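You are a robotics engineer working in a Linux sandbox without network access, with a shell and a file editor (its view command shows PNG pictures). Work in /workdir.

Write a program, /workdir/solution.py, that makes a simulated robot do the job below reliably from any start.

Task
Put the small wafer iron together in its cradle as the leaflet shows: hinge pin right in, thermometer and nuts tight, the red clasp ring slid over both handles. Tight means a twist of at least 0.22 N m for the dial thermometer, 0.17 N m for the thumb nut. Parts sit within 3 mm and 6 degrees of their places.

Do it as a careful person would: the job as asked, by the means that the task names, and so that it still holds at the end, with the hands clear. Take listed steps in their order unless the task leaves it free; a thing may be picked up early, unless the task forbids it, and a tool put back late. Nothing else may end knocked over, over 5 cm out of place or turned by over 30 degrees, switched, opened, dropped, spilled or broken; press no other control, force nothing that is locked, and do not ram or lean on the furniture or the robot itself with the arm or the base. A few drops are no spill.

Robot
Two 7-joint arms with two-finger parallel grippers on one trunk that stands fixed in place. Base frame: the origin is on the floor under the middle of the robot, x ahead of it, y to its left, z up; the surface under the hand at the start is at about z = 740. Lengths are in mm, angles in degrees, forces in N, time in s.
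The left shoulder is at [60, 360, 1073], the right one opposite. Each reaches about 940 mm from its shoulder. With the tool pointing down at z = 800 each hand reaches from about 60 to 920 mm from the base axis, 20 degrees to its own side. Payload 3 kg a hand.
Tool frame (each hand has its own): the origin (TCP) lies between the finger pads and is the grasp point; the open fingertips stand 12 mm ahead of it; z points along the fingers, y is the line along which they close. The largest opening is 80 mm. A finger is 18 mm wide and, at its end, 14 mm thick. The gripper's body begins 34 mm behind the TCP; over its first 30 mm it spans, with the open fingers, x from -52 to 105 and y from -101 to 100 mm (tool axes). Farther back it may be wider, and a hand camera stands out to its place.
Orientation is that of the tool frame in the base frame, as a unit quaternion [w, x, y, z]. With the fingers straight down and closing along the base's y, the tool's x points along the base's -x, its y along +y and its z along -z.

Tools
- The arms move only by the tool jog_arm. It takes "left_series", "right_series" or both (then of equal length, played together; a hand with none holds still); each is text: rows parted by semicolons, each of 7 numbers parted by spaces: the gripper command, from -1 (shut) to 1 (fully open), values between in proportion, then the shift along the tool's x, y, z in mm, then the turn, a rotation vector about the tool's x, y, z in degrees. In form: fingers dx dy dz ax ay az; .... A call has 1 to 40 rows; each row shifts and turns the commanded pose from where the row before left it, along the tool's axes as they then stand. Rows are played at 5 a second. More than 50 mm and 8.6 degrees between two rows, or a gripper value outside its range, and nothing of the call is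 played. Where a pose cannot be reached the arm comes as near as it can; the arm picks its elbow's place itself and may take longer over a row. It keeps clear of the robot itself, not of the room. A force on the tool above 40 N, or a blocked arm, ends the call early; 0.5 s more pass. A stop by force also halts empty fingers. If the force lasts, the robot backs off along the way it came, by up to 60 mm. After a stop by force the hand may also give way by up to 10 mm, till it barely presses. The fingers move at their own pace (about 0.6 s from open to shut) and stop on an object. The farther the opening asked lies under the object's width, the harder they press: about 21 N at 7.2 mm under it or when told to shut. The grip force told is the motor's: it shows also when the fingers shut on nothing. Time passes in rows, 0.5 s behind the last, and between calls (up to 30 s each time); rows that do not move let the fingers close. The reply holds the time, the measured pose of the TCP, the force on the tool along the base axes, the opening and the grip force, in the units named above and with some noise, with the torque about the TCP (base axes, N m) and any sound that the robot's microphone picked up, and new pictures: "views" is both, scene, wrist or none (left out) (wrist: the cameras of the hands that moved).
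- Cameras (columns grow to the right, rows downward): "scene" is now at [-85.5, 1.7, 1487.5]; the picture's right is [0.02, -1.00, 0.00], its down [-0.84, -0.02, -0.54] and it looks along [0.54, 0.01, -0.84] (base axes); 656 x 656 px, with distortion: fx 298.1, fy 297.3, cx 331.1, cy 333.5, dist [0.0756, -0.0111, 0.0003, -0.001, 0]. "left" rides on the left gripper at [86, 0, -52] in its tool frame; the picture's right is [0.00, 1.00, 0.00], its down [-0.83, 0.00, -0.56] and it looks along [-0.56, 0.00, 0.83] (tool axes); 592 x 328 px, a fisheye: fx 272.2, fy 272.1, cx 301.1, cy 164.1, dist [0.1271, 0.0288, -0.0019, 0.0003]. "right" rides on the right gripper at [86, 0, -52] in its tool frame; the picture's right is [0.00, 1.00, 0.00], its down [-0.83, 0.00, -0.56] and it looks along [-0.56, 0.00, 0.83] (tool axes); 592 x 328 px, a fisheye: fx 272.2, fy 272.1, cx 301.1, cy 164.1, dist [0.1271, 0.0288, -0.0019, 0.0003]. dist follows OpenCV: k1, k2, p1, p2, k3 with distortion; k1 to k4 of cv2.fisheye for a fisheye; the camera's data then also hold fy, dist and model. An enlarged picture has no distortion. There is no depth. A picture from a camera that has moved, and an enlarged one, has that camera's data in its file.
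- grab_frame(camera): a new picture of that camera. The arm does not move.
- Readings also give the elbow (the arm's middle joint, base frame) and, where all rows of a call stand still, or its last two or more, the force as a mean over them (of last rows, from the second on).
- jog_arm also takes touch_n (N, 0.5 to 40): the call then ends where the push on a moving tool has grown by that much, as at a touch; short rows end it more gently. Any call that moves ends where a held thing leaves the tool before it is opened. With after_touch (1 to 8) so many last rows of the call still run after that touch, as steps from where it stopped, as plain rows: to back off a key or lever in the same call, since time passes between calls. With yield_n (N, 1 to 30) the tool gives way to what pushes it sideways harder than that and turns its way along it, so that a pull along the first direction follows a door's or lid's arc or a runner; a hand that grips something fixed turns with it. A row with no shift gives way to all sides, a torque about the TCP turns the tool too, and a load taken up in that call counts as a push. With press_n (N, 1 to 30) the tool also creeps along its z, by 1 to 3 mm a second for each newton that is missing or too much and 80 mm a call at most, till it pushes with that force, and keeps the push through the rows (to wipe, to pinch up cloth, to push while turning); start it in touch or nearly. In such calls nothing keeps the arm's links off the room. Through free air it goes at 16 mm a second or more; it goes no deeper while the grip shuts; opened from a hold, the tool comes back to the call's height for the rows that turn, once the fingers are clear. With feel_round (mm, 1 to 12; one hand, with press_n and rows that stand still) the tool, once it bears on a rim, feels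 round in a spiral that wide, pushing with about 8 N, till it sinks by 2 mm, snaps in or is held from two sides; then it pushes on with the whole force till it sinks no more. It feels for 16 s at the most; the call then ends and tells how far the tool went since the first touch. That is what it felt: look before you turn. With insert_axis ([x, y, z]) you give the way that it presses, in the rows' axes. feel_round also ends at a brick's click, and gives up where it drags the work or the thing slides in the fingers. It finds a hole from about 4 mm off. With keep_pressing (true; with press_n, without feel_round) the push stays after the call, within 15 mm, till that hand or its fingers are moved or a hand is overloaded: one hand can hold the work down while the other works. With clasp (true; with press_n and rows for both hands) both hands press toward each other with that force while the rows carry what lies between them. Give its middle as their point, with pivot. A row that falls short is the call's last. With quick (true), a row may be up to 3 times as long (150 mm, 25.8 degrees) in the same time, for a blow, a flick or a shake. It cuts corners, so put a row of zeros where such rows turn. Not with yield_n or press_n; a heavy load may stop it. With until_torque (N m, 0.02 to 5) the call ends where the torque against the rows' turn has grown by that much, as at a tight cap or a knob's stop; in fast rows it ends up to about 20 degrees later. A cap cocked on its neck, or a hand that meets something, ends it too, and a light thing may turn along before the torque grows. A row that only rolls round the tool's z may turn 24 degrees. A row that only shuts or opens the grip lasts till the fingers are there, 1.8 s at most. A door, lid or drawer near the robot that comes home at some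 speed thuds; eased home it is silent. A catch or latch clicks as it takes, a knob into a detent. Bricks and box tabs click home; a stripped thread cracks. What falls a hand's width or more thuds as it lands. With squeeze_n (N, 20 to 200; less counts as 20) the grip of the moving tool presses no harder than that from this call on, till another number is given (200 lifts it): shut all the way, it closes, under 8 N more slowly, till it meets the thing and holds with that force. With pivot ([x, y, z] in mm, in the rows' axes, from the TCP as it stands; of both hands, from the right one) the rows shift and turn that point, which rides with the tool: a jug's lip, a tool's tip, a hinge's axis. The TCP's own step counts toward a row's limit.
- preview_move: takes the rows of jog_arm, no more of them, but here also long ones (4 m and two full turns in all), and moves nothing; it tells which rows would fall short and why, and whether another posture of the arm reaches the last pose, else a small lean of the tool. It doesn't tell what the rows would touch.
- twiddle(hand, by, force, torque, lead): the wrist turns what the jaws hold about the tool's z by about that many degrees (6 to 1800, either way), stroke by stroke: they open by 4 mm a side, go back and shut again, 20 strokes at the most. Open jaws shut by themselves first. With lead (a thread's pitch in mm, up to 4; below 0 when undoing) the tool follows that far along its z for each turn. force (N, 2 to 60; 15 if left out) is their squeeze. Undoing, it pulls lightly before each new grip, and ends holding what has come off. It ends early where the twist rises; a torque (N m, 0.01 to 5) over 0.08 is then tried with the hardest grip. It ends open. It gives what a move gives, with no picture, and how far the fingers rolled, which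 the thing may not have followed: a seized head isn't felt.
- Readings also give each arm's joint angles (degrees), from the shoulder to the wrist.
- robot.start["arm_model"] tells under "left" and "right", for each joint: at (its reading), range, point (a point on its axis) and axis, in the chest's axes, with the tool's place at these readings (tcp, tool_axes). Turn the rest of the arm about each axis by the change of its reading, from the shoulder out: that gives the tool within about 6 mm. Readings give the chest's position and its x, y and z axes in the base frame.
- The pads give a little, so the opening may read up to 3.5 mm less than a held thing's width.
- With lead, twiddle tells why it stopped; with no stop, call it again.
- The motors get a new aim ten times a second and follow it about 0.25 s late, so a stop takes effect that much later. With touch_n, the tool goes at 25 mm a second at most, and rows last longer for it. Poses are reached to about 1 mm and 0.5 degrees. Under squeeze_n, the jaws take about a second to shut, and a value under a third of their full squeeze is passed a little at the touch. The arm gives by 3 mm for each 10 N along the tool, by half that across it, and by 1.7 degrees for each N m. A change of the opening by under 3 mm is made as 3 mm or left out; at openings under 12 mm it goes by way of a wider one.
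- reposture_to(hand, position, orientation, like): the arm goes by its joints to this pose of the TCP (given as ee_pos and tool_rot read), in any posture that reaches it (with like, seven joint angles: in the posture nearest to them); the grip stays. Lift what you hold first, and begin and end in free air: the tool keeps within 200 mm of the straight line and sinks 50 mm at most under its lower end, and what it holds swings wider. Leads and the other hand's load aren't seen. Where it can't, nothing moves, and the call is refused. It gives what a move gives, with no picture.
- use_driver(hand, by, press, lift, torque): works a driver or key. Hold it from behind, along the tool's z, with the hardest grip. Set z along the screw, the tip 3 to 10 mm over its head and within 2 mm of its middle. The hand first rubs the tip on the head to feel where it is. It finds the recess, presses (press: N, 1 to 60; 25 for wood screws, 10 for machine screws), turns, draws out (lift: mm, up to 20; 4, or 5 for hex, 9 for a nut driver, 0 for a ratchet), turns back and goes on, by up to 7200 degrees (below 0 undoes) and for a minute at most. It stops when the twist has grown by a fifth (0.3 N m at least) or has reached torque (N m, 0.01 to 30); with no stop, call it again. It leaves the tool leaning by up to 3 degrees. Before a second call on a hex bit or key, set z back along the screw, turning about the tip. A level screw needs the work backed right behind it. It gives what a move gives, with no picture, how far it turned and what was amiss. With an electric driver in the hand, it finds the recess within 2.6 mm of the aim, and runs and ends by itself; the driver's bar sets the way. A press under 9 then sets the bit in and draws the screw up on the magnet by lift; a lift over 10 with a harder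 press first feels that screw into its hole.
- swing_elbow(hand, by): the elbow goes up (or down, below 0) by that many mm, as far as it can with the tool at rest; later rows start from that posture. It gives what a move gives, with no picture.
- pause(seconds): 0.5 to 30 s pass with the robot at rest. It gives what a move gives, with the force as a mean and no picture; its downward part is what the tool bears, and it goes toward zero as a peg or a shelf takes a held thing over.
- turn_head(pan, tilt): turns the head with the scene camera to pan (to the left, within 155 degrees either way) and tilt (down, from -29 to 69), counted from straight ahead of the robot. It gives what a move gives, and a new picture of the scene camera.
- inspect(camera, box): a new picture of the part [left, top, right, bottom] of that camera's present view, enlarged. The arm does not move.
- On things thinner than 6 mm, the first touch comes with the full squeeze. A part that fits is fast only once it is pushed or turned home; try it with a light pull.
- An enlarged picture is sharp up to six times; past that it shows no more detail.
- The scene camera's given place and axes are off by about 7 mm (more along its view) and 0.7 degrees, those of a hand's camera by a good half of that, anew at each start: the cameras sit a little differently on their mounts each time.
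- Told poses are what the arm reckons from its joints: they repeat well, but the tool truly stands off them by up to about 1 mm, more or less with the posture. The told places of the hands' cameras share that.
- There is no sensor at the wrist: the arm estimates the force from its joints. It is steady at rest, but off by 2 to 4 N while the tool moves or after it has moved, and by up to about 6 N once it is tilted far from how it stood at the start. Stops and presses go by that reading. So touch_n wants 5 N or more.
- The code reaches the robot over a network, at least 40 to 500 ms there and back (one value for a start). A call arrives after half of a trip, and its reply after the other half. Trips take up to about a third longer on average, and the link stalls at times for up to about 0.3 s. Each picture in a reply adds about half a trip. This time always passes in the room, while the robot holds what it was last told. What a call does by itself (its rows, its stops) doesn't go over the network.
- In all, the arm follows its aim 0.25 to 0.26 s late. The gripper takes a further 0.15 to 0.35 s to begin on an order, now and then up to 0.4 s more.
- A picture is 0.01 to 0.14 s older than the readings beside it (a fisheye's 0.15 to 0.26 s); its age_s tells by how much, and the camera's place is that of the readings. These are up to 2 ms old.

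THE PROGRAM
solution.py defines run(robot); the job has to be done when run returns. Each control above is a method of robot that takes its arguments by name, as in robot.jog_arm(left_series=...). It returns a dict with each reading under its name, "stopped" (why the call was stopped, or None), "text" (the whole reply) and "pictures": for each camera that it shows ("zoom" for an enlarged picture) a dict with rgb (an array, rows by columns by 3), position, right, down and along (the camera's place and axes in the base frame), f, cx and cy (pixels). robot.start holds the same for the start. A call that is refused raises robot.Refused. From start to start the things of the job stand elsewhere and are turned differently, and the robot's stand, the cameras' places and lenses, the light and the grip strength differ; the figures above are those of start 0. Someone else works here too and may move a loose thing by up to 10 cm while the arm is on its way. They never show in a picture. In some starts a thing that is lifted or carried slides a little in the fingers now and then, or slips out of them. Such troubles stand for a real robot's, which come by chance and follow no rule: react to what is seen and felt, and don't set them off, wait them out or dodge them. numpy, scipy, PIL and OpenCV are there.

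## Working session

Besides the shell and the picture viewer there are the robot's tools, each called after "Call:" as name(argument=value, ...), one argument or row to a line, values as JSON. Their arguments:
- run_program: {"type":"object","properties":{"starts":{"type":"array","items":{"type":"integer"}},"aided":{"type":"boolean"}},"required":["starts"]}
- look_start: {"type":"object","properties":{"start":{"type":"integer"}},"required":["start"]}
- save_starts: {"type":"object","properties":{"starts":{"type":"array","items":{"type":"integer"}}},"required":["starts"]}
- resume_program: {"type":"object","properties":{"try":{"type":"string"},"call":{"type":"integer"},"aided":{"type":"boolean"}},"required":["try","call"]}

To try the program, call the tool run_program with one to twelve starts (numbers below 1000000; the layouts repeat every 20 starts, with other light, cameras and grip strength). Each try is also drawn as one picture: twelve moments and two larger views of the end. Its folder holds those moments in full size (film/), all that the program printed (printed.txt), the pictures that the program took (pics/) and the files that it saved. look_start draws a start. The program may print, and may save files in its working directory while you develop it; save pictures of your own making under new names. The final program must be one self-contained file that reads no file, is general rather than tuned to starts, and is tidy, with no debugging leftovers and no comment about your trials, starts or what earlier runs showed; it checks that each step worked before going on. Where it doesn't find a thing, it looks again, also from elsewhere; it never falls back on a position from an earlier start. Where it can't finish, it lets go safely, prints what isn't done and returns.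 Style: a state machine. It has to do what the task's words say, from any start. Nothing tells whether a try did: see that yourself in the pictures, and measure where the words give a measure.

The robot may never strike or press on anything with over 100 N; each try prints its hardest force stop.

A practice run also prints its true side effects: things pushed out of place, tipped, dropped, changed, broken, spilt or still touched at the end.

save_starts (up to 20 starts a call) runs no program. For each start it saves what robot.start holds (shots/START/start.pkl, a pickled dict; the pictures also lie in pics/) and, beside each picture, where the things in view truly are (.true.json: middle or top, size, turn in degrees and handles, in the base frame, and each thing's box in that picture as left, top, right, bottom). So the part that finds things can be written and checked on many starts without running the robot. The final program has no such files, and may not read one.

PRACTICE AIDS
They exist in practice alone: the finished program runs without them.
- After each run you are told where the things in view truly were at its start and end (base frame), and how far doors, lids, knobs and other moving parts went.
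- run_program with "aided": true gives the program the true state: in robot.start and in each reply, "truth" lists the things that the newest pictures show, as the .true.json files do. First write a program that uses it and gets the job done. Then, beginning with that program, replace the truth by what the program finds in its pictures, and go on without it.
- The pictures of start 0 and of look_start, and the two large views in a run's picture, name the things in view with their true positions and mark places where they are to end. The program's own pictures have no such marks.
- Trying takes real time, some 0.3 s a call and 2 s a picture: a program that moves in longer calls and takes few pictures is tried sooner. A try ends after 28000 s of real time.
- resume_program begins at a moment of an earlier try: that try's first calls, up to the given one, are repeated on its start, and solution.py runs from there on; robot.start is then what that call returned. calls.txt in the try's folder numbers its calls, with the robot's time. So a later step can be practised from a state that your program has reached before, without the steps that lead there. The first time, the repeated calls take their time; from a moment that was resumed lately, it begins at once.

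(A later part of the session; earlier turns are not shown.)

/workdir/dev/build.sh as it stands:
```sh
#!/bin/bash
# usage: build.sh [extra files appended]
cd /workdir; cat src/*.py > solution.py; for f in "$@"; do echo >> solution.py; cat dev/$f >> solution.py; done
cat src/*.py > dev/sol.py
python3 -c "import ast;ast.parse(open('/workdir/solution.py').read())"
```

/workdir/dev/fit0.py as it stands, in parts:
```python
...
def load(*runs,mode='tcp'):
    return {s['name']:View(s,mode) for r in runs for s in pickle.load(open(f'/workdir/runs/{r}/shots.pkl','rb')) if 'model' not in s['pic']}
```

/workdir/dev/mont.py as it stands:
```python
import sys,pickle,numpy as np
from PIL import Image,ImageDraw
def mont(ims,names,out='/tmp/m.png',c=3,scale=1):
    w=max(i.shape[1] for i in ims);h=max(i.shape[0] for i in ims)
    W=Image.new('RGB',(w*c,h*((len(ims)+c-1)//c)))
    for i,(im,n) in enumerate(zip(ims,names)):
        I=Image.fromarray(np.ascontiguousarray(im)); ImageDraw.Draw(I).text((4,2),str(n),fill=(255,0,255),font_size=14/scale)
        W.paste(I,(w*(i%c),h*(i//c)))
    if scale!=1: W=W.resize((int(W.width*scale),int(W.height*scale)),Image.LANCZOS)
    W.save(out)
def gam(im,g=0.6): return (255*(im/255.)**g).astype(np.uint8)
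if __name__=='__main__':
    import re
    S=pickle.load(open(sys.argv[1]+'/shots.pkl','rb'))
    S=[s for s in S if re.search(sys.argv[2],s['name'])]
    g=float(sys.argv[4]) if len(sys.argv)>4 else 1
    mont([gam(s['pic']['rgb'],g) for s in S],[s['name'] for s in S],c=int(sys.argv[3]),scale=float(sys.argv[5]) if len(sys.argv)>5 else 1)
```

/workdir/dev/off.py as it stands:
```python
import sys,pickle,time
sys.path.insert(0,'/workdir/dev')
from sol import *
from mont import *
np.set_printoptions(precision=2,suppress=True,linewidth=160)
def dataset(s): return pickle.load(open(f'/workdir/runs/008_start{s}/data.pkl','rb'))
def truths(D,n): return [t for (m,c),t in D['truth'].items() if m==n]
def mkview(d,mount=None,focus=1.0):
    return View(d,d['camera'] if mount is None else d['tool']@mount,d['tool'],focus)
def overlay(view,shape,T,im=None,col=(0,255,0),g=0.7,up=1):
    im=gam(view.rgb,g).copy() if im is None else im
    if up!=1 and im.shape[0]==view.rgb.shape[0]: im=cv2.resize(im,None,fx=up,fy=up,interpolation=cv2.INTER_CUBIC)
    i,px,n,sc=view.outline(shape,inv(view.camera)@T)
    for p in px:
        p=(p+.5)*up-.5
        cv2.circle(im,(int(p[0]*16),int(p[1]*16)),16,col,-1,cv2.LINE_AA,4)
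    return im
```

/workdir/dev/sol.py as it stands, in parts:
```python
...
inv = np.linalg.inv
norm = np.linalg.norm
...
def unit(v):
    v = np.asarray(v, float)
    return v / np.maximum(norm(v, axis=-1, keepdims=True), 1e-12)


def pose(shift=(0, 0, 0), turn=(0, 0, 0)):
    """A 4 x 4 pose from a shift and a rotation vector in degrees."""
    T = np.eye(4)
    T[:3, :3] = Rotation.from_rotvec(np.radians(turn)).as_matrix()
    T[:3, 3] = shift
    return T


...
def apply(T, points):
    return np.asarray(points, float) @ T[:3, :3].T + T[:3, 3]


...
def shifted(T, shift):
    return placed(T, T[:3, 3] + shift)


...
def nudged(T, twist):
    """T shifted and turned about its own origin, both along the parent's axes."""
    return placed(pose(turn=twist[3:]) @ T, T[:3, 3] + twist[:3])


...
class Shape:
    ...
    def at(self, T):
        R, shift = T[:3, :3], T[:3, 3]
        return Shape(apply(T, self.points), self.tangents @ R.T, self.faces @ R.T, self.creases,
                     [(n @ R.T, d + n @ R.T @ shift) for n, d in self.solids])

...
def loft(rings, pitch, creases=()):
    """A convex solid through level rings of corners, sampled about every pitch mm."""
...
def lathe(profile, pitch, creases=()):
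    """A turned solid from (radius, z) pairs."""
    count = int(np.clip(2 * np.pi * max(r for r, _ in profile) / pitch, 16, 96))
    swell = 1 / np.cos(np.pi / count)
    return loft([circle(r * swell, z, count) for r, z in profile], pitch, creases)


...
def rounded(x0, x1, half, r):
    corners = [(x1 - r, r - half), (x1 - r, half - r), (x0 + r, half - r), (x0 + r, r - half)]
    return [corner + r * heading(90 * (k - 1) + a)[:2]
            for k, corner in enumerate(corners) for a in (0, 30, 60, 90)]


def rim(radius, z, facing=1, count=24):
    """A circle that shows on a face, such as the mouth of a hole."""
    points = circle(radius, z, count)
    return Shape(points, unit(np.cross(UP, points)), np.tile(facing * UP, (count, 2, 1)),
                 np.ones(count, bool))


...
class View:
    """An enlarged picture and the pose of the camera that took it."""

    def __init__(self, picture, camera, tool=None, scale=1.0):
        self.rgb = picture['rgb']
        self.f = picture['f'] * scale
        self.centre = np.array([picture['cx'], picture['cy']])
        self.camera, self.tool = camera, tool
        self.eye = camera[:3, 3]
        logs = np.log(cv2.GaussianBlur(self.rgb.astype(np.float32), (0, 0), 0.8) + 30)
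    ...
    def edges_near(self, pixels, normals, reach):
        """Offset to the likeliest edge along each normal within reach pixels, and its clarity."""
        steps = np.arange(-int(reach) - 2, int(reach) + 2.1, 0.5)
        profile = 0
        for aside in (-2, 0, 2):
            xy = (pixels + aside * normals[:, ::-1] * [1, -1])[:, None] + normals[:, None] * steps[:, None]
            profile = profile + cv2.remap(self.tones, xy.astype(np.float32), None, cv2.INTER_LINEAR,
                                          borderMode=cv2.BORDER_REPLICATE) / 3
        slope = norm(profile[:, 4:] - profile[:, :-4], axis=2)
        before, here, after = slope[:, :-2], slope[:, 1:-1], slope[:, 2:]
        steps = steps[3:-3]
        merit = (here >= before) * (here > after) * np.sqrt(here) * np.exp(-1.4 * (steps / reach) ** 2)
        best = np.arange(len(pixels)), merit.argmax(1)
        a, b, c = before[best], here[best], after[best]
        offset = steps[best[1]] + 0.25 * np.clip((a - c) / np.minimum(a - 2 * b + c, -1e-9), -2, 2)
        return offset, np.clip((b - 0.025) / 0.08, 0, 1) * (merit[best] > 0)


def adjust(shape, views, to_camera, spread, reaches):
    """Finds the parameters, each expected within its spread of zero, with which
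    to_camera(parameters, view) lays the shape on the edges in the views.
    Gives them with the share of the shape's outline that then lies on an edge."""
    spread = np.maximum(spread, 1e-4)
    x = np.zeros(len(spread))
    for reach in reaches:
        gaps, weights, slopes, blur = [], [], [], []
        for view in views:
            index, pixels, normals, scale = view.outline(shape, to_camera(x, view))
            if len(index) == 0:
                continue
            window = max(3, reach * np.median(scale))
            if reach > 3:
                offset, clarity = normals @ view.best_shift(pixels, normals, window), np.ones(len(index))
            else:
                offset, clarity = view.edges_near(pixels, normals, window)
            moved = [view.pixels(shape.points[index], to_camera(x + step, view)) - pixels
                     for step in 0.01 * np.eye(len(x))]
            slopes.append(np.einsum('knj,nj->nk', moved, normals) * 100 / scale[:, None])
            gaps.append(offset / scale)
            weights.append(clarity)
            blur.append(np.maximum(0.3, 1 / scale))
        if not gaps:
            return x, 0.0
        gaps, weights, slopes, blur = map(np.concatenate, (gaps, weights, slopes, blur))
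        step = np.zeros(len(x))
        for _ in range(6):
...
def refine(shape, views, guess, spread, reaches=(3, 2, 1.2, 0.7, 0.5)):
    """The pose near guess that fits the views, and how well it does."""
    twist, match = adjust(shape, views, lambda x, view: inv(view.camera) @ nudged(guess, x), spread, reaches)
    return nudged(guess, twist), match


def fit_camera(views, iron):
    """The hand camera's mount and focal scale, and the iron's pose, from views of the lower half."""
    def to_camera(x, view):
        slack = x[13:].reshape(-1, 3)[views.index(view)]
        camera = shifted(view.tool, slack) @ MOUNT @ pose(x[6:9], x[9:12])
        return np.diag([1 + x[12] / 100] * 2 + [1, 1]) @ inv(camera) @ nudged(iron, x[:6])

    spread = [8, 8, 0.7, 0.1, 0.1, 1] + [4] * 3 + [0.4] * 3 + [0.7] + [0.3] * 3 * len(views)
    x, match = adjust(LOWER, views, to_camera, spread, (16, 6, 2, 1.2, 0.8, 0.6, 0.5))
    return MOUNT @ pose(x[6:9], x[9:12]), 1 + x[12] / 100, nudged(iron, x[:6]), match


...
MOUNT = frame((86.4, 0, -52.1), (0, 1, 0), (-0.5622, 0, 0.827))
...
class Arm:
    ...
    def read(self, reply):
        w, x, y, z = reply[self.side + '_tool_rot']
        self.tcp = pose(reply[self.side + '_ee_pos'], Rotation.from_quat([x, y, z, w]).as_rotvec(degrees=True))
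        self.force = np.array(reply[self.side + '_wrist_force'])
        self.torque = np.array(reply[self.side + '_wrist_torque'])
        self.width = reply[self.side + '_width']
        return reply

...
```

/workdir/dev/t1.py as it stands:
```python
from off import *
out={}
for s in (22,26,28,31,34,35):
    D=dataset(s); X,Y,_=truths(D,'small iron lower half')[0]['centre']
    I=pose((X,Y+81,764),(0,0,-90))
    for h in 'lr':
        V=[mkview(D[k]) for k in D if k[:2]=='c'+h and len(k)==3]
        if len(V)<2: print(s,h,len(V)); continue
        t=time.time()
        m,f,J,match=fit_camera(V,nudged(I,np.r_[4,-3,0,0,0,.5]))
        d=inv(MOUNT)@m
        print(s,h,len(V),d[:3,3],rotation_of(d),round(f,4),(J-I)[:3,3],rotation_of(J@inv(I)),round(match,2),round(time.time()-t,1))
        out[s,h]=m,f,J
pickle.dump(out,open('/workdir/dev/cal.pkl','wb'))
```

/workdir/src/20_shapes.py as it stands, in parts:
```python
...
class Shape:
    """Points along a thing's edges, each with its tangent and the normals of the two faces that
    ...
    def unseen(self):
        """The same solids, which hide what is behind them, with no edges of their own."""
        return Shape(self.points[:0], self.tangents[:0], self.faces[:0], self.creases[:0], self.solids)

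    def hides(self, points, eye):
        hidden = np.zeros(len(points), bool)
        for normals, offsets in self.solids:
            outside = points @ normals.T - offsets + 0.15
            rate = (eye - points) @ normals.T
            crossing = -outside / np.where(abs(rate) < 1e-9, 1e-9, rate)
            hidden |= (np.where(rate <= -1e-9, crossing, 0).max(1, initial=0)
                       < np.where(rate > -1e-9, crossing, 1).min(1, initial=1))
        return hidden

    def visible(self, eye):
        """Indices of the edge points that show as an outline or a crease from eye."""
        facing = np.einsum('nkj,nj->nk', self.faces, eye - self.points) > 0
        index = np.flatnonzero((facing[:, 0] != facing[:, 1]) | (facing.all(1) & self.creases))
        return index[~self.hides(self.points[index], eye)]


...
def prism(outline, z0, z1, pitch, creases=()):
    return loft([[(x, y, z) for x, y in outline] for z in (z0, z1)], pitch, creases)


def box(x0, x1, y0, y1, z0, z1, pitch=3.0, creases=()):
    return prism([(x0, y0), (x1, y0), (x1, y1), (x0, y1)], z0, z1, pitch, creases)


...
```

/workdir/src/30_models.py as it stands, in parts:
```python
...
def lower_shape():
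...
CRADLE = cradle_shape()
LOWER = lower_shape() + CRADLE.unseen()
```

View /tmp/m.png

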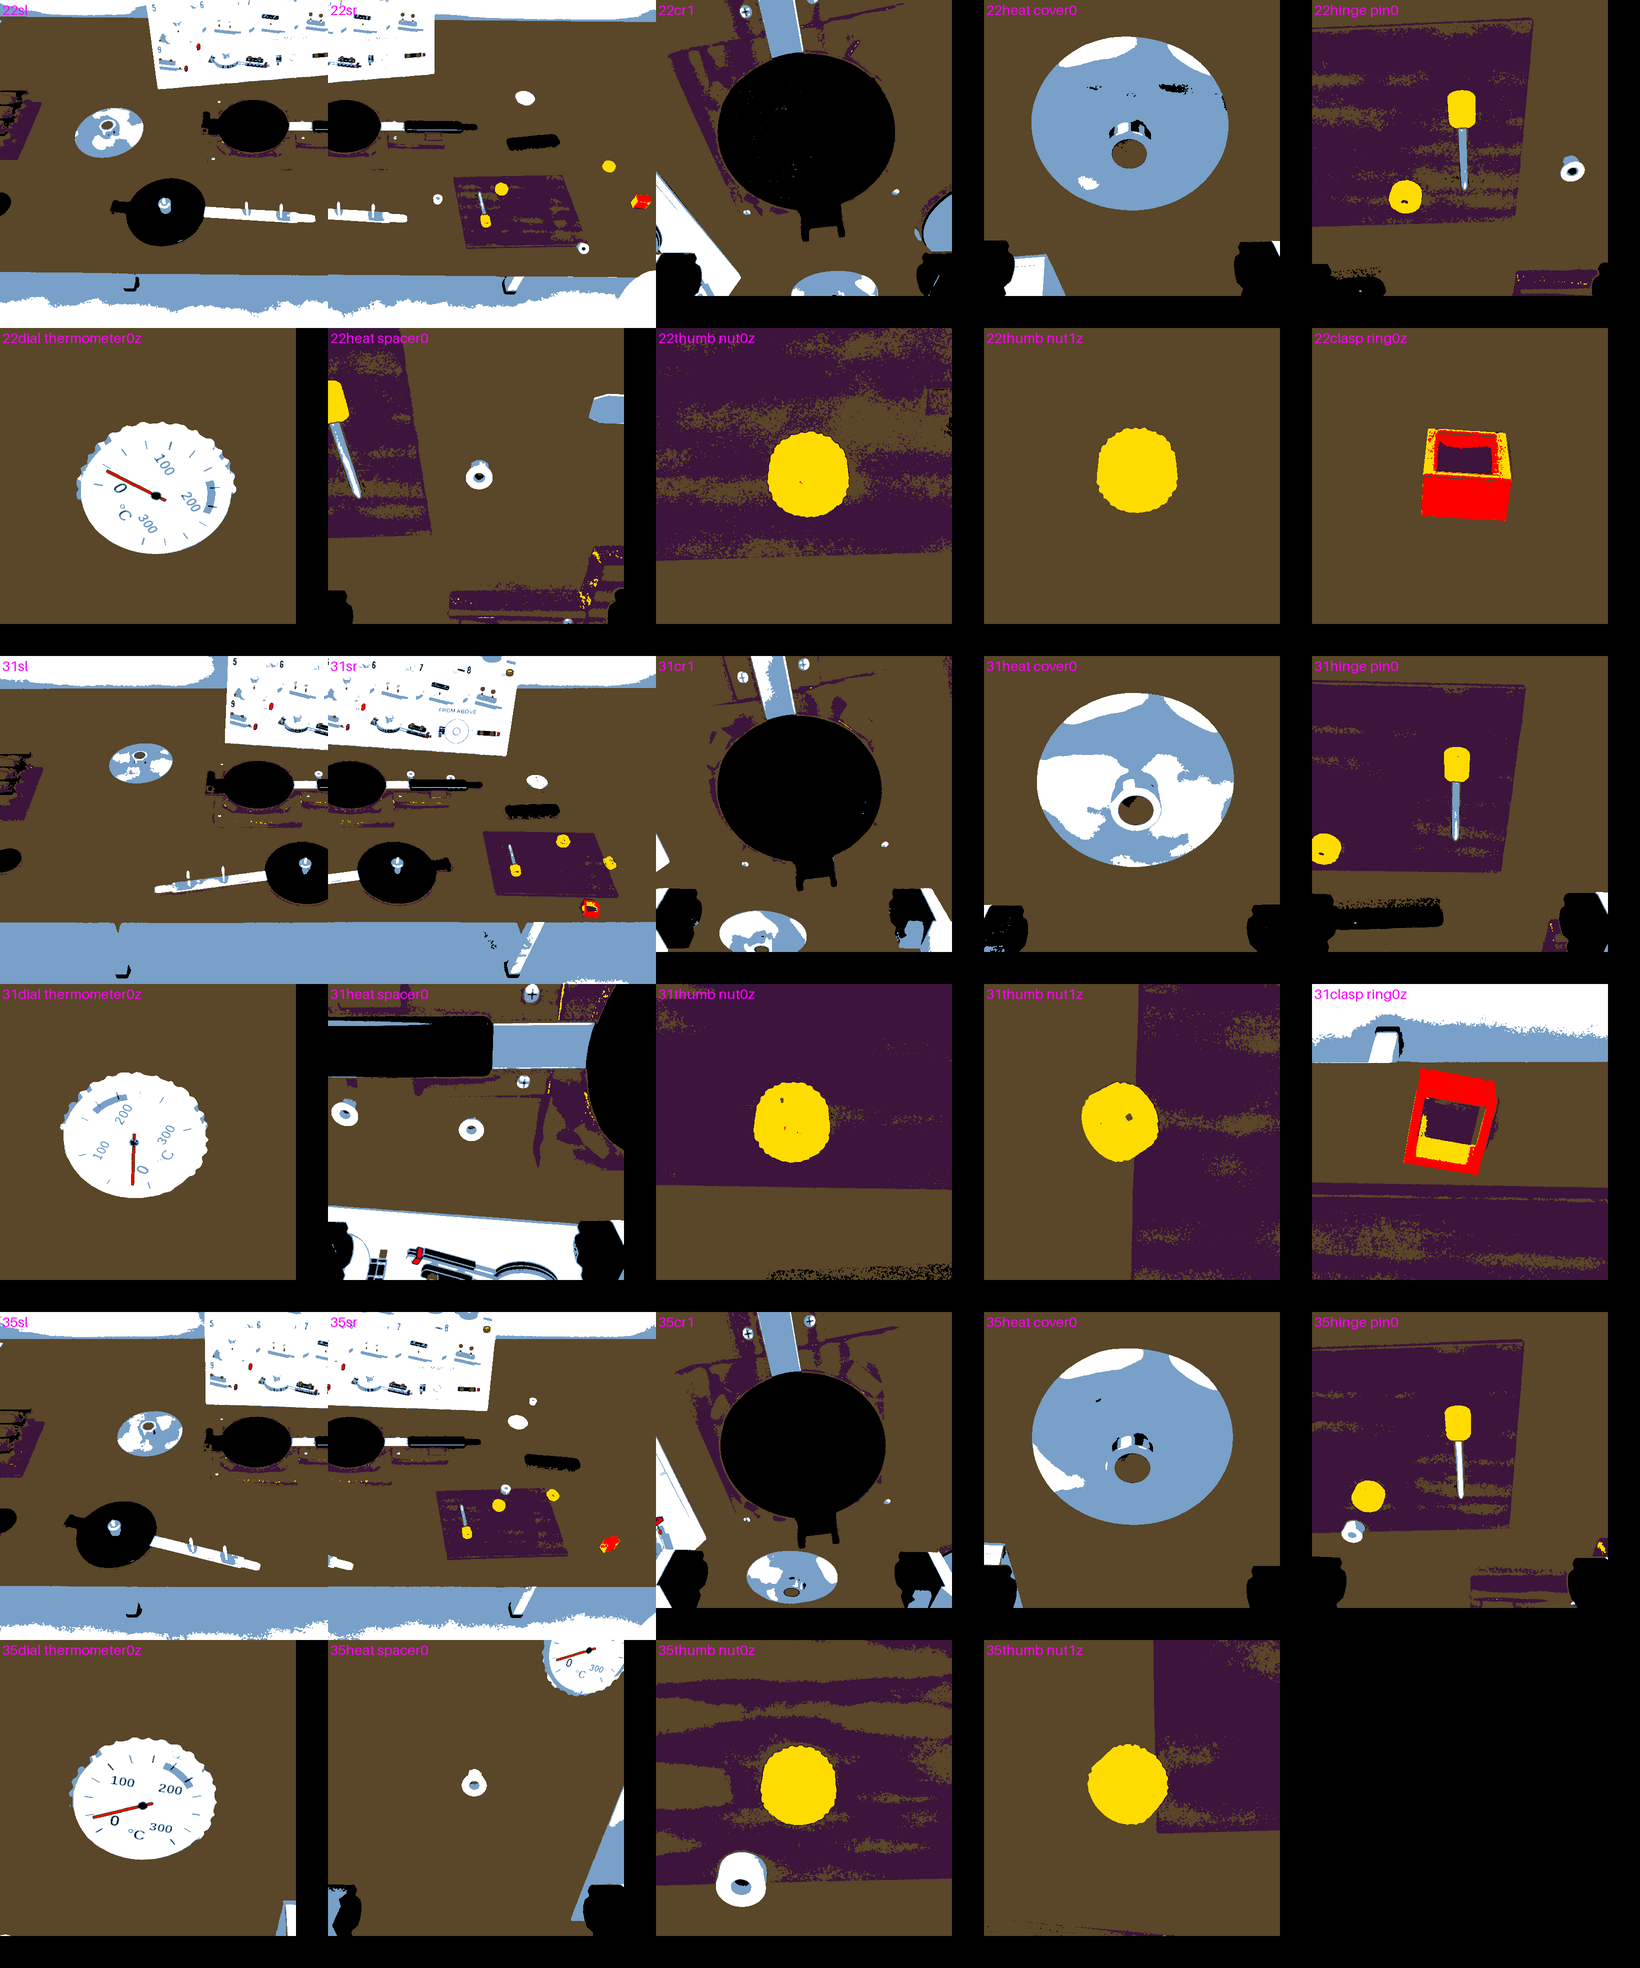

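```bash
cd /workdir; cat > src/40_views.py <<'E'


# ---------------------------------------------------------------- pictures

def log_tones(rgb, floor):
    """Lightness, warmth and redness of a picture."""
    red, green, blue = cv2.split(np.log(cv2.GaussianBlur(rgb.astype(np.float32), (0, 0), 0.8) + floor))
    return cv2.merge([(red + green + blue) / 3, red - blue, red - green])


def wood_tone(rgb):
    """The tone of the table top, which fills much of the picture."""
    tones = log_tones(rgb, 8)[::4, ::4].reshape(-1, 3)
    tones = tones[tones[:, 1] > np.median(tones[:, 1])]
    return np.median(tones[tones[:, 0] > np.percentile(tones[:, 0], 30)], 0)


class View:
    """An enlarged picture and the pose of the camera that took it."""

    def __init__(self, picture, camera, wood, tool=None, focus=1.0):
        self.rgb = picture['rgb']
        self.f = picture['f'] * focus
        self.centre = np.array([picture['cx'], picture['cy']])
        self.camera, self.tool = camera, tool
        self.eye = camera[:3, 3]
        self.tones = log_tones(self.rgb, 30) * np.float32([1, 1.5, 1.5])
        light, warmth, redness = cv2.split(log_tones(self.rgb, 8) - wood)
        red = (redness > 0.45) & (redness > 0.7 * warmth)
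        self.masks = dict(black=(light < -0.75) & (warmth < -0.17), pale=(light >= -0.75) & (warmth < -0.27),
                          brass=(warmth > 0.38) & ~red, red=red)

    def mask(self, colours):
        return np.any([self.masks[colour] for colour in colours.split()], 0)

    def pixels(self, points, to_camera):
        q = apply(to_camera, points)
        return q[..., :2] / np.maximum(q[..., 2:], 1.0) * self.f + self.centre

    def project(self, points):
        return self.pixels(points, inv(self.camera))

    def inside(self, pixels, margin=4):
        return ((pixels > margin) & (pixels < len(self.rgb) - 1 - margin)).all(-1)

    def on_level(self, pixel, z):
        ray = self.camera[:3, :3] @ np.r_[(pixel - self.centre) / self.f, 1]
        return self.eye + ray * (z - self.eye[2]) / ray[2]

    def outline(self, shape, to_camera, creases=True):
        """The shape's visible edge points: indices, pixels, outward normals and pixels per mm."""
        index = shape.visible(inv(to_camera)[:3, 3], creases)
        index = index[self.inside(self.pixels(shape.points[index], to_camera))]
        points = shape.points[index]
        pixels = self.pixels(points, to_camera)
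        normals = unit(self.pixels(points + 0.1 * shape.tangents[index], to_camera) - pixels)[:, ::-1] * [1, -1]
        outward = self.pixels(points + 0.1 * shape.faces[index].sum(1), to_camera) - pixels
        normals[(normals * outward).sum(1) < 0] *= -1
        return index, pixels, normals, self.f / apply(to_camera, points)[:, 2]

    @staticmethod
    def profiles(image, pixels, normals, steps):
        """The image along each normal, smoothed across it."""
        total = 0
        for aside in (-2, 0, 2):
            xy = (pixels + aside * normals[:, ::-1] * [1, -1])[:, None] + normals[:, None] * steps[:, None]
            total = total + cv2.remap(image, xy.astype(np.float32), None, cv2.INTER_LINEAR,
                                      borderMode=cv2.BORDER_REPLICATE)
        return total / 3

    def edges_near(self, pixels, normals, reach, colours=None):
        """Offset to the likeliest edge along each normal within reach pixels, and its clarity.
        With colours, an edge is where these colours end."""
        steps = np.arange(-int(reach) - 2, int(reach) + 2.1, 0.5)
        if colours:
            mask = cv2.GaussianBlur(self.mask(colours).astype(np.float32), (0, 0), 1.2)
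            profile = self.profiles(mask, pixels, normals, steps)
            slope = np.maximum(profile[:, :-4] - profile[:, 4:], 0) / 4
        else:
            profile = self.profiles(self.tones, pixels, normals, steps)
            slope = norm(profile[:, 4:] - profile[:, :-4], axis=2)
        before, here, after = slope[:, :-2], slope[:, 1:-1], slope[:, 2:]
        steps = steps[3:-3]
        merit = (here >= before) * (here > after) * np.sqrt(here) * np.exp(-1.4 * (steps / reach) ** 2)
        best = np.arange(len(pixels)), merit.argmax(1)
        a, b, c = before[best], here[best], after[best]
        offset = steps[best[1]] + 0.25 * np.clip((a - c) / np.minimum(a - 2 * b + c, -1e-9), -2, 2)
        return offset, np.clip((b - 0.025) / 0.08, 0, 1) * (merit[best] > 0)


def adjust(part, views, to_camera, spread, reach):
    """Finds the parameters, each expected within its spread of zero, with which
    to_camera(parameters, view) lays the part on the views: first on the borders of its colours,
    from reach mm away, then on all edges. Gives them with the share of the outline that fits."""
    shape = part.shape
    spread = np.maximum(spread, 1e-4)
    x = np.zeros(len(spread))
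    while reach > 0.45:
        gaps, weights, slopes, blur = [], [], [], []
        for view in views:
            index, pixels, normals, scale = view.outline(shape, to_camera(x, view), creases=reach < 2)
            if len(index) == 0:
                continue
            offset, clarity = view.edges_near(pixels, normals, max(3, reach * np.median(scale)),
                                              part.colours if reach >= 2 else None)
            moved = [view.pixels(shape.points[index], to_camera(x + step, view)) - pixels
                     for step in 0.01 * np.eye(len(x))]
            slopes.append(np.einsum('knj,nj->nk', moved, normals) * 100 / scale[:, None])
            gaps.append(offset / scale)
            weights.append(clarity)
            blur.append(np.maximum(0.3, 1 / scale))
        if not gaps:
            return x, 0.0
        gaps, weights, slopes, blur = map(np.concatenate, (gaps, weights, slopes, blur))
        step = np.zeros(len(x))
        for _ in range(6):
            miss = gaps - slopes @ step
            trust = weights / (1 + (miss / np.maximum(0.3 * reach, 0.5 * blur)) ** 2) / (2 * blur) ** 2
            step = np.linalg.solve(slopes.T @ (slopes * trust[:, None]) + np.diag(spread ** -2),
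                                   slopes.T @ (trust * gaps) - x / spread ** 2)
        x += step
        reach *= 0.68
    return x, float(np.mean(weights / (1 + ((gaps - slopes @ step) / blur) ** 4)))


def refine(part, views, guess, spread, reach=5.0):
    """The pose near guess that fits the views, and how well it does."""
    twist, match = adjust(part, views, lambda x, view: inv(view.camera) @ nudged(guess, x), spread, reach)
    return nudged(guess, twist), match


def fit_camera(views, iron):
    """The hand camera's mount and focal scale, and the iron's pose, from views of the lower half."""
    def to_camera(x, view):
        slack = x[13:].reshape(-1, 3)[views.index(view)]
        camera = shifted(view.tool, slack) @ MOUNT @ pose(x[6:9], x[9:12])
        return np.diag([1 + x[12] / 100] * 2 + [1, 1]) @ inv(camera) @ nudged(iron, x[:6])

    spread = [8, 8, 0.7, 0.1, 0.1, 1] + [4] * 3 + [0.4] * 3 + [0.7] + [0.3] * 3 * len(views)
    x, match = adjust(LOWER, views, to_camera, spread, 25)
    return MOUNT @ pose(x[6:9], x[9:12]), 1 + x[12] / 100, nudged(iron, x[:6]), match
E
python3 - <<'E'
s=open('/workdir/src/20_shapes.py').read()
s=s.replace('''    def visible(self, eye):
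        """Indices of the edge points that show as an outline or a crease from eye."""''','''    def visible(self, eye, creases=True):
        """Indices of the edge points that show from eye as an outline or, if asked for, a crease."""''')
s=s.replace("(facing.all(1) & self.creases))","(facing.all(1) & self.creases & creases))")
open('/workdir/src/20_shapes.py','w').write(s)
s=open('/workdir/src/30_models.py').read()
s=s.replace("LOWER = lower_shape() + CRADLE.unseen()","""class Part:
    def __init__(s,name,shape,colours): s.name,s.shape,s.colours=name,shape,colours
LOWER = Part('lower half', lower_shape() + CRADLE.unseen(), 'black pale')""")
open('/workdir/src/30_models.py','w').write(s)
s=open('/workdir/dev/off.py').read()
s=s.replace('''def dataset(s): return pickle.load(open(f'/workdir/runs/008_start{s}/data.pkl','rb'))''','''def dataset(s):
    D=pickle.load(open(f'/workdir/runs/008_start{s}/data.pkl','rb'))
    W={'s':wood_tone(D['sr']['rgb'])}
    for h in 'lr': W[h]=wood_tone(D[sorted(k for k in D if k[:2]=='c'+h and len(k)==3)[0]]['rgb'])
    for k in D:
        if k!='truth':
            h='s' if k in('wide','sr','sl') else 'l' if (k[:2]=='cl' and len(k)==3) or 'plate' in k or 'cover' in k else 'r'
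            D[k]['wood']=W[h]; D[k]['hand']=h
    return D''')
s=s.replace("d['tool']@mount,d['tool'],focus)","d['tool']@mount,d['wood'],d['tool'],focus)")
s=s.replace("    i,px,n,sc=","    shape=getattr(shape,'shape',shape)\n    i,px,n,sc=")
open('/workdir/dev/off.py','w').write(s)
E
dev/build.sh; cd dev; sed -i 's/np.r_\[4,-3,0,0,0,.5\]/np.r_[9,-8,0,0,0,1.5]/' t1.py; python3 t1.py
```

```text
22 l 5 [ 2.08  2.44 -1.81] [ 0.18  0.16 -0.41] 1.0018 [ 0.3  -1.11 -0.08] [-0.02 -0.03  0.12] 0.79 0.3
22 r 5 [-1.51  0.24 11.81] [-0.03 -0.03  0.19] 0.9988 [ 0.45 -1.08  0.3 ] [-0.   -0.01  0.12] 0.74 0.3
26 l 5 [ 0.85 -2.71 -1.09] [-0.22  0.35 -0.  ] 0.9949 [ 0.02 -1.1   0.02] [-0.03 -0.03  0.19] 0.73 0.3
26 r 2 [-4.65  2.06 -0.86] [-0.25  0.01 -0.34] 0.9969 [ 3.19  0.85 -0.06] [-0.01 -0.01  0.39] 0.59 0.1
28 l 5 [ 2.29 -3.55  4.9 ] [0.13 0.57 0.3 ] 1.0056 [ 0.69 -0.1   0.19] [-0.03 -0.04 -0.03] 0.79 0.3
28 r 5 [-0.97 -4.49 -1.04] [-0.1   0.07  0.11] 1.0004 [-0.23 -0.63  0.05] [-0.04 -0.02  0.57] 0.71 0.3
31 l 3 [-3.41 -0.31 -2.49] [-0.27  0.42 -0.14] 0.9992 [ 0.23 -0.51 -0.06] [ 0.01 -0.05  0.49] 0.74 0.2
31 r 4 [ 4.67  3.22 -1.06] [ 0.06 -0.1   0.12] 0.9943 [ 0.34 -0.23 -0.08] [0.01 0.   0.16] 0.73 0.2
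34 l 5 [-1.58 -0.41  0.74] [-0.04  0.21  0.21] 0.9995 [-0.12 -1.54  0.02] [-0.01 -0.01 -0.  ] 0.78 0.3
34 r 5 [ 3.82 -2.28 10.57] [ 0.23 -0.04  0.22] 0.999 [ 0.03 -0.11  0.3 ] [0.01 0.01 0.24] 0.75 0.3
35 l 5 [-0.08 -0.99  2.08] [-0.15  0.09 -0.11] 0.9997 [-0.2  -1.13  0.08] [-0.02 -0.01  0.29] 0.77 0.3
35 r 5 [ 0.95 -0.16 -1.28] [-0.26 -0.03 -0.06] 0.9966 [-0.02 -1.24 -0.02] [ 0.   -0.01 -0.22] 0.75 0.3
```

```bash
cd /workdir; sed -i 's/reach \*= 0.68/reach *= 0.75/; s/spread = \[8, 8, 0.7, 0.1, 0.1, 1\] + \[4\] \* 3/spread = [20, 20, 0.7, 0.1, 0.1, 4] + [4, 4, 7]/' src/40_views.py; dev/build.sh; cd dev; python3 t1.py
cat > dimfit.py <<'E'
from off import *
class P: pass
def dimfit(make,dims,sig,insts,colours=None,reaches=(2,1.5,1,.8,.6,.5,.4,.4)):
    """insts: list of [views, T, spread]"""
    dims=dict(dims); d0=dict(dims); keys=[k for k in dims if sig.get(k,1)>0]
    mk=lambda d: make(type('D',(),d))
    tw=[np.zeros(6) for _ in insts]
    for reach in reaches:
        S=mk(dims); dS=[]
        for k in keys:
            for e in (1e-3,-1e-3):
                S2=mk({**dims,k:dims[k]+e})
                if len(S2.points)==len(S.points): break
            dS.append((S2.points-S.points)/e)
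        n=len(keys)+6*len(insts); J=[];G=[];W=[]
        for i,(views,T0,sp) in enumerate(insts):
            T=nudged(T0,tw[i])
            for v in views:
                tc=inv(v.camera)@T
                idx,px,nr,sc=v.outline(S,tc)
                if not len(idx): continue
                off,cl=v.edges_near(px,nr,max(3,reach*np.median(sc)))
                A=np.zeros((len(idx),n))
                for j,d in enumerate(dS): A[:,j]=((v.pixels(S.points[idx]+.01*d[idx],tc)-px)*nr).sum(1)*100/sc
                for j in range(6): A[:,len(keys)+6*i+j]=((v.pixels(S.points[idx],inv(v.camera)@nudged(T0,tw[i]+.01*np.eye(6)[j]))-px)*nr).sum(1)*100/sc
                J.append(A);G.append(off/sc);W.append(cl)
        J,G,W=map(np.concatenate,(J,G,W))
        sp=np.maximum(np.r_[[sig.get(k,1) for k in keys],np.concatenate([i[2] for i in insts])],1e-4)
        x=np.r_[[dims[k]-d0[k] for k in keys],np.concatenate(tw)]; st=np.zeros(n)
        for _ in range(8):
            t=W/(1+((G-J@st)/(.3*reach))**2)/.3**2
            H=J.T@(J*t[:,None])+np.diag(sp**-2)
            st=np.linalg.solve(H,J.T@(t*G)-x/sp**2)
        for j,k in enumerate(keys): dims[k]+=st[j]
        for i in range(len(insts)): tw[i]=tw[i]+st[len(keys)+6*i:][:6]
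    sd=np.sqrt(np.diag(inv(H)))
    print(' '.join(f'{k}={dims[k]:.2f}({sd[j]:.2f})' for j,k in enumerate(keys)))
    return mk(dims),[nudged(i[1],t) for i,t in zip(insts,tw)]
C=pickle.load(open('/workdir/dev/cal.pkl','rb'))
def insts_of(name,suffixes=('z',)):
    out=[]
    for s in (22,26,28,31,34,35):
        D=dataset(s)
        for j,t in enumerate(truths(D,name)):
            ks=[f'{name}{j}{x}' for x in suffixes if f'{name}{j}{x}' in D]
            if not ks or (s,D[ks[0]]['hand'])==(26,'r'): continue
            m,f,_=C[s,D[ks[0]]['hand']]
            out.append((s,t,[mkview(D[k],m,f) for k in ks]))
    return out
def part(shape,col):
    p=P(); p.shape=shape; p.colours=col; return p
def crop(view,im,T,mm,centre=(0,0,0),size=300):
    c=apply(T,centre); p=view.project(c); r=mm/2*view.f/apply(inv(view.camera),c)[2]
    up=im.shape[0]/view.rgb.shape[0]; p=(p+.5)*up; r*=up
    M=np.float32([[size/2/r,0,size/2-p[0]*size/2/r],[0,size/2/r,size/2-p[1]*size/2/r]])
    return cv2.warpAffine(im,M,(size,size),flags=cv2.INTER_CUBIC)
E
cat > f1.py <<'E'
from dimfit import *
ims=[]
def go(name,make,dims,sig,col,mm,suf=('z',),yaw=False,n=4):
    I=[]
    S=make(type('D',(),dims))
    for s,t,V in insts_of(name,suf):
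        if t['tilt']!=0: continue
        T=pose((*t['centre'][:2],t['foot_top_z'][0]),(0,0,t['yaw']))
        sp=[5,5,.3,0,0,3*yaw]
        T2,m=refine(part(S,col),V,T,sp,6)
        if m>.3: I.append([V,T2,np.array(sp)])
        else: print('bad',name,s,m)
    print(name,len(I),end=': ')
    S,Ts=dimfit(make,dims,sig,I)
    for (V,_,_),T in list(zip(I,Ts))[:n]: ims.append(crop(V[0],overlay(V[0],S,T,up=2),T,mm,(0,0,6),400))
go('heat spacer',lambda d:lathe([(d.R-d.c,0),(d.R,d.c),(d.R,d.H-d.c),(d.R-d.c,d.H)],1.2)+rim(d.h,d.H-d.hd),dict(R=8,c=.6,H=10,h=3.4,hd=1.2),{'c':.2},'pale',26)
go('thumb nut',lambda d:lathe([(d.R,0),(d.R,d.H-d.c),(d.r,d.H)],1.5,creases=[2])+rim(d.h,d.H),dict(R=10.8,c=.7,r=10.2,H=12,h=3.2),{'c':.2},'brass',34)
go('dial thermometer',lambda d:lathe([(d.R,d.z0),(d.R,d.H-d.c),(d.r,d.H)],2.5,creases=[2])+rim(d.h,d.H+d.hd,count=40),dict(R=21,z0=10,c=1,r=20,H=24,h=18.3,hd=0),{'H':0,'hd':0},'pale',60)
go('handle grip',lambda d:loft([[(x,y,z) for x,y in rounded(-d.L+i,d.L-i,d.W-i,d.r-i)] for i,z in[(d.c,0),(0,d.c),(0,d.H-d.c),(d.c,d.H)]],3)+rim(d.h,d.H-d.hd).at(pose((d.p,0,0)))+rim(d.h,d.H-d.hd).at(pose((-d.p,0,0))),dict(L=54,W=15,r=8,c=1,H=14,h=3.5,hd=.8,p=30),{},'black',125,('',),True)
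go('heat cover',lambda d:lathe([(d.R,0),(d.R,d.t)],5)+lathe([(d.r,d.t),(d.r,d.H)],2.5,creases=[1])+rim(d.h,d.H,count=32),dict(R=67.5,t=2,r=16,H=22,h=11.8),{'t':.3},'pale black',80,('',))
mont(ims,['']*len(ims),c=4,scale=.9)
E
python3 f1.py
```

```text
22 l 5 [ 2.13  2.53 -1.89] [ 0.2   0.14 -0.37] 1.002 [ 0.3  -1.11 -0.05] [-0.03 -0.02  0.06] 0.79 0.4
22 r 5 [-1.42  0.15 12.39] [-0.02 -0.06  0.22] 0.9966 [ 0.45 -1.06  0.1 ] [-0.01 -0.01  0.09] 0.75 0.4
26 l 5 [ 0.93 -2.66 -1.09] [-0.21  0.33  0.04] 0.9948 [ 0.01 -1.09  0.04] [-0.03 -0.03  0.14] 0.73 0.5
26 r 2 [-4.02  0.68 -1.88] [-0.39  0.09 -0.31] 0.9963 [ 2.16  2.26 -0.03] [-0.03 -0.01  0.34] 0.58 0.2
28 l 5 [ 2.42 -3.5   5.16] [0.15 0.53 0.35] 1.0046 [ 0.68 -0.1   0.11] [-0.03 -0.04 -0.09] 0.79 0.5
28 r 5 [-1.03 -4.66 -1.15] [-0.15  0.09  0.03] 1.001 [-0.22 -0.64  0.07] [-0.05 -0.02  0.64] 0.71 0.5
31 l 3 [-3.17 -0.2  -2.73] [-0.25  0.35 -0.06] 1.0001 [ 0.2  -0.49 -0.02] [ 0.01 -0.05  0.39] 0.74 0.3
31 r 4 [ 4.71  3.19 -1.05] [ 0.06 -0.11  0.14] 0.9942 [ 0.34 -0.23 -0.06] [0.   0.   0.12] 0.73 0.4
34 l 5 [-1.5  -0.37  0.78] [-0.03  0.18  0.25] 0.9993 [-0.13 -1.54  0.01] [-0.01 -0.01 -0.06] 0.78 0.5
34 r 5 [ 3.82 -2.43 11.08] [ 0.22 -0.04  0.26] 0.9972 [ 0.05 -0.09  0.13] [0.   0.02 0.19] 0.76 0.5
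35 l 5 [ 0.   -0.98  2.16] [-0.14  0.07 -0.07] 0.9994 [-0.21 -1.12  0.05] [-0.02 -0.01  0.24] 0.77 0.5
35 r 5 [ 0.98 -0.19 -1.3 ] [-0.27 -0.04 -0.03] 0.9965 [-0.02 -1.23  0.  ] [-0.01 -0.01 -0.25] 0.75 0.5
heat spacer 9: R=8.43(0.03) c=0.60(0.19) H=10.14(0.38) h=3.40(1.00) hd=1.20(1.00)
thumb nut 7: R=11.37(0.03) c=1.14(0.08) r=10.52(0.02) H=10.74(0.12) h=3.24(0.03)
dial thermometer 5: R=21.04(0.07) z0=11.85(0.22) c=2.72(0.45) r=20.34(0.03) h=18.36(0.03)
bad handle grip 35 0.24903117635266092
handle grip 4: L=53.14(0.17) W=14.42(0.07) r=8.28(0.24) c=0.20(0.46) H=14.28(0.87) h=3.50(1.00) hd=0.80(1.00) p=30.00(1.00)
bad heat cover 26 0.2699345118048681
bad heat cover 35 0.29872266229240724
heat cover 4: R=68.66(0.11) t=1.83(0.24) r=16.28(0.04) H=20.63(0.20) h=11.48(0.04)
```

View /tmp/m.png

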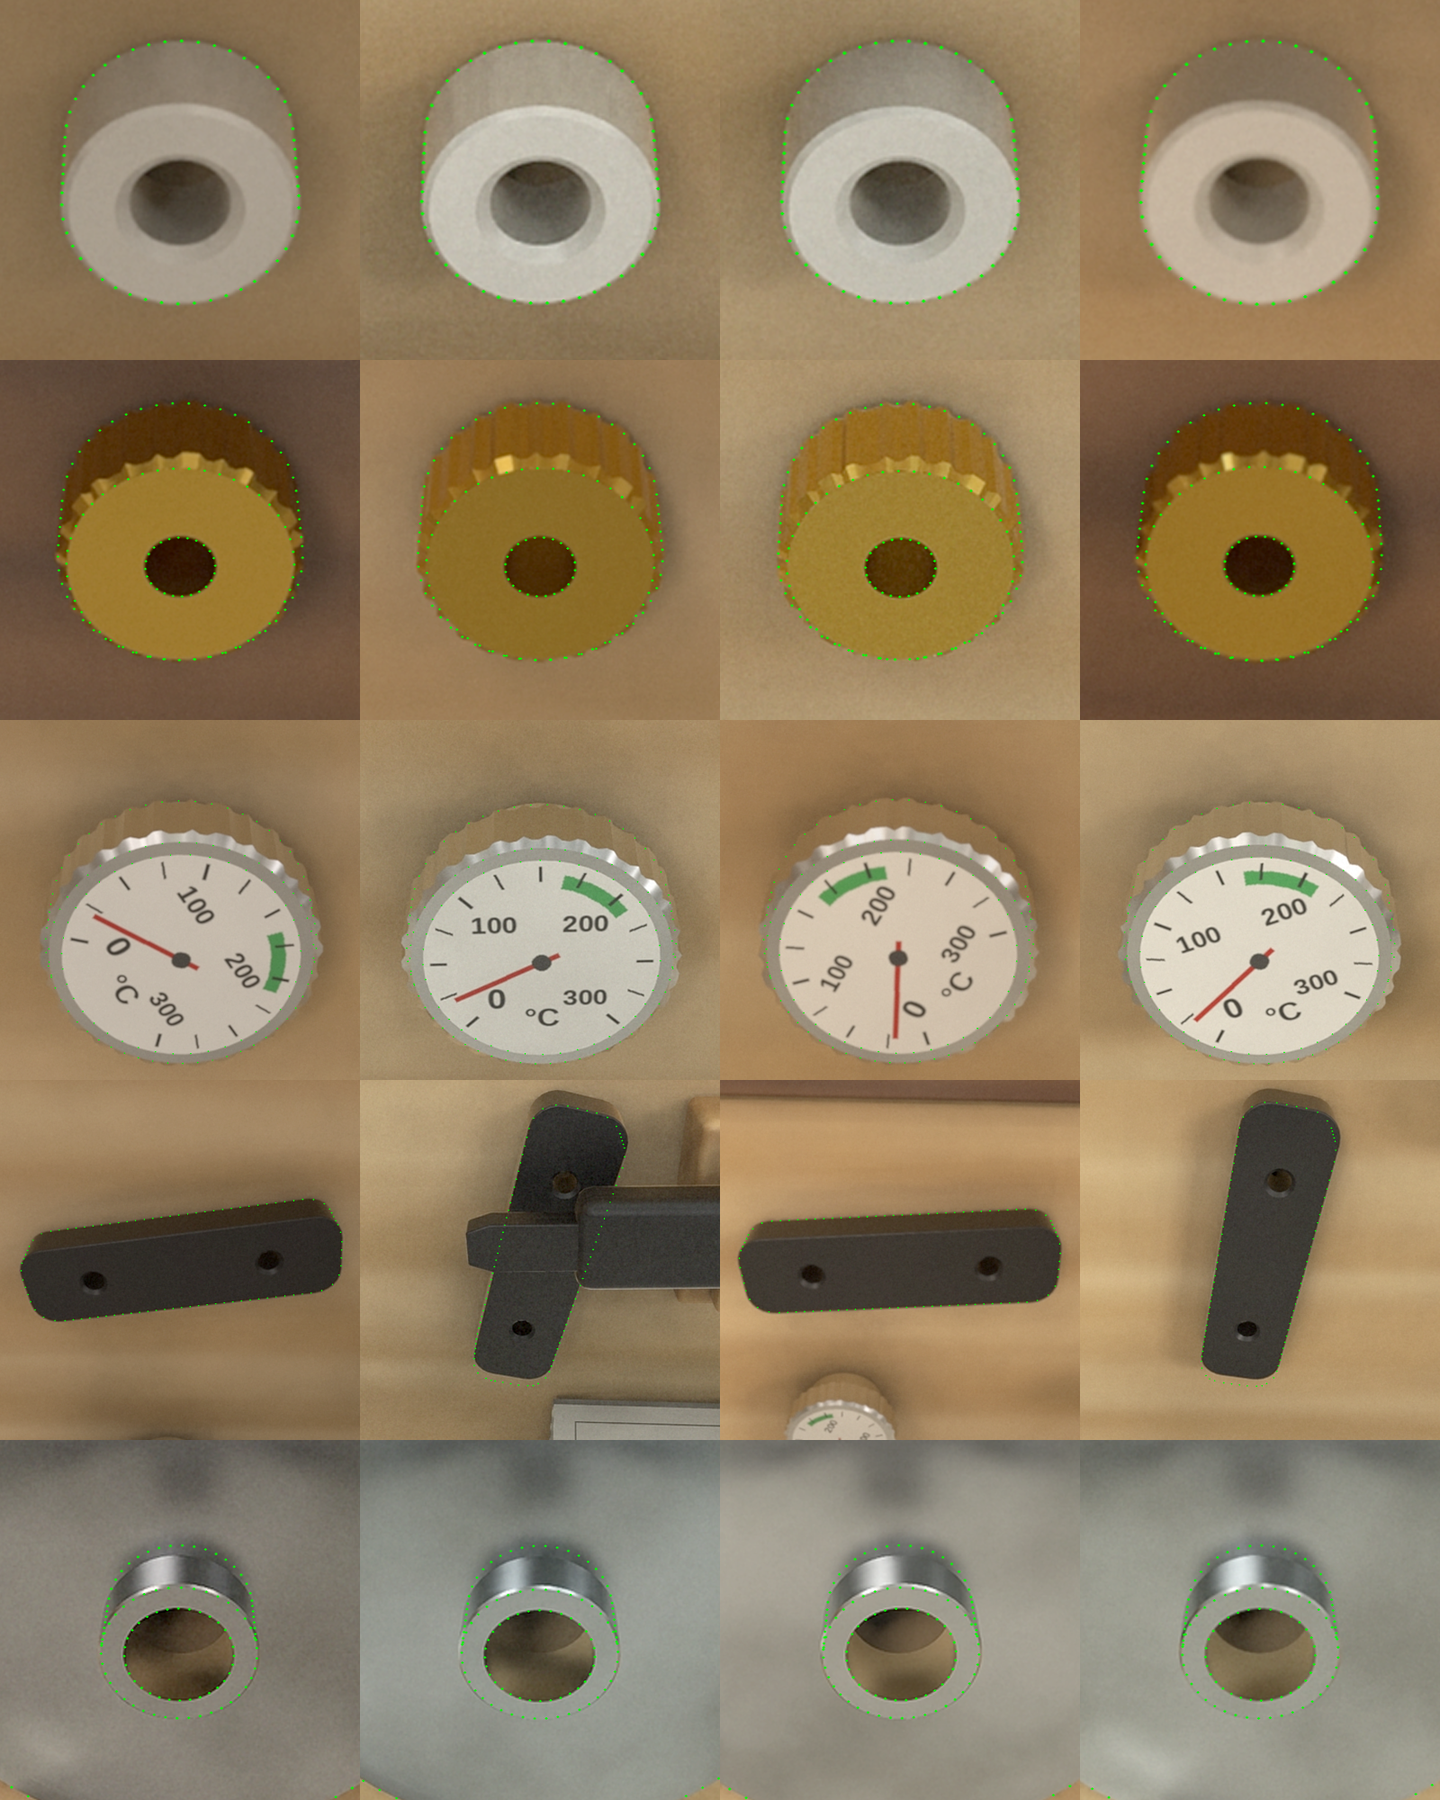

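```bash
cd /workdir; python3 - <<'E'
s=open('/workdir/src/20_shapes.py').read()
s=s.replace('''    def hides(self, points, eye):''','''    def bare(self):
        """The same edges with no solids, so that those inside holes show."""
        return Shape(self.points, self.tangents, self.faces, self.creases)

    def hides(self, points, eye):''')
open('/workdir/src/20_shapes.py','w').write(s)
E
dev/build.sh; cd dev; cat > f1.py <<'E'
from dimfit import *
ims=[]
def go(name,make,dims,sig,col,mm,suf=('z',),yaw=False,n=4,skip=()):
    I=[]
    S=make(type('D',(),dims))
    for s,t,V in insts_of(name,suf):
        if t['tilt']!=0 or s in skip: continue
        T=pose((*t['centre'][:2],t['foot_top_z'][0]),(0,0,t['yaw']))
        sp=[5,5,.3,0,0,3*yaw]
        T2,m=refine(part(S,col),V,T,sp,6)
        if m>.15: I.append([V,T2,np.array(sp)])
        else: print('bad',name,s,m)
    print(name,len(I),end=': ')
    S,Ts=dimfit(make,dims,sig,I)
    print('   match',[round(refine(part(S,col),V,T,sp,3)[1],2) for (V,_,_),T in zip(I,Ts)])
    for (V,_,_),T in list(zip(I,Ts))[:n]: ims.append(crop(V[0],overlay(V[0],S,T,up=2),T,mm,(0,0,6),400))
if __name__=='__main__':
  go('heat spacer',lambda d:lathe([(d.R-d.c,0),(d.R,d.c),(d.R,d.H-d.c),(d.R-d.c,d.H)],1.2,creases=[2]).bare()+rim(d.h,d.H-d.hd),dict(R=8.3,c=.6,H=10,h=3.5,hd=1.2),{'c':.2},'pale',26,n=2)
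  go('thumb nut',lambda d:lathe([(d.r,0),(d.R,d.c),(d.R,d.H-d.c),(d.r,d.H)],1.5,creases=[3])+rim(d.h,d.H),dict(R=11.2,c=1.2,r=10.4,H=12,h=3.2),{'c':.2,'H':0},'brass',34,n=2)
  go('handle grip',lambda d:prism(rounded(-d.L,d.L,d.W,d.r),0,d.H,3,creases=[1]).bare()+rim(d.h,d.H-d.hd).at(pose((d.p,0,0)))+rim(d.h,d.H-d.hd).at(pose((-d.p,0,0))),dict(L=54,W=15,r=8,H=14,h=3.5,hd=.8,p=30),{},'black',125,('',),True,skip=(28,),n=2)
  go('heat cover',lambda d:lathe([(d.R,d.z0),(d.R,d.z0+d.t)],5)+lathe([(d.r,d.z1),(d.r,d.H)],2.5,creases=[1])+rim(d.h,d.H,count=32),dict(R=67.5,t=1.5,z0=3,z1=6,r=16,H=22,h=11.5),{'t':.3,'R':.1,'H':.2,'z0':3,'z1':3},'pale black',150,('',),n=2)
  def ring(d):
    s=box(-d.L,d.L,-d.W,d.W,0,d.H,1.5,creases=[1]).bare()
    return s
  go('clasp ring',ring,dict(L=7,W=12,H=27),{},'red',50,yaw=True)
  mont(ims,['']*len(ims),c=4,scale=1)
E
python3 f1.py
```

```text
heat spacer 9: R=8.44(0.02) c=0.60(0.18) H=10.08(0.36) h=3.55(0.02) hd=1.01(0.19)
   match [1.0, 1.0, 0.99, 0.99, 0.99, 1.0, 0.99, 1.0, 1.0]
thumb nut 7: R=11.30(0.03) c=1.36(0.09) r=10.44(0.02) h=3.22(0.03)
   match [0.92, 0.9, 0.92, 0.91, 0.92, 0.92, 0.94]
handle grip 4: L=53.42(0.09) W=14.79(0.03) r=8.20(0.20) H=12.82(0.10) h=3.61(0.03) hd=0.93(0.09) p=29.84(0.06)
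   match [0.93, 0.94, 0.62, 0.94]
heat cover 6: R=67.77(0.07) t=1.44(0.21) z0=2.52(0.27) z1=8.35(0.23) r=16.10(0.03) H=22.46(0.16) h=11.30(0.03)
   match [0.86, 0.79, 0.81, 0.87, 0.82, 0.81]
clasp ring 1: L=6.69(0.07) W=11.69(0.05) H=26.49(0.20)
   match [1.0]
```

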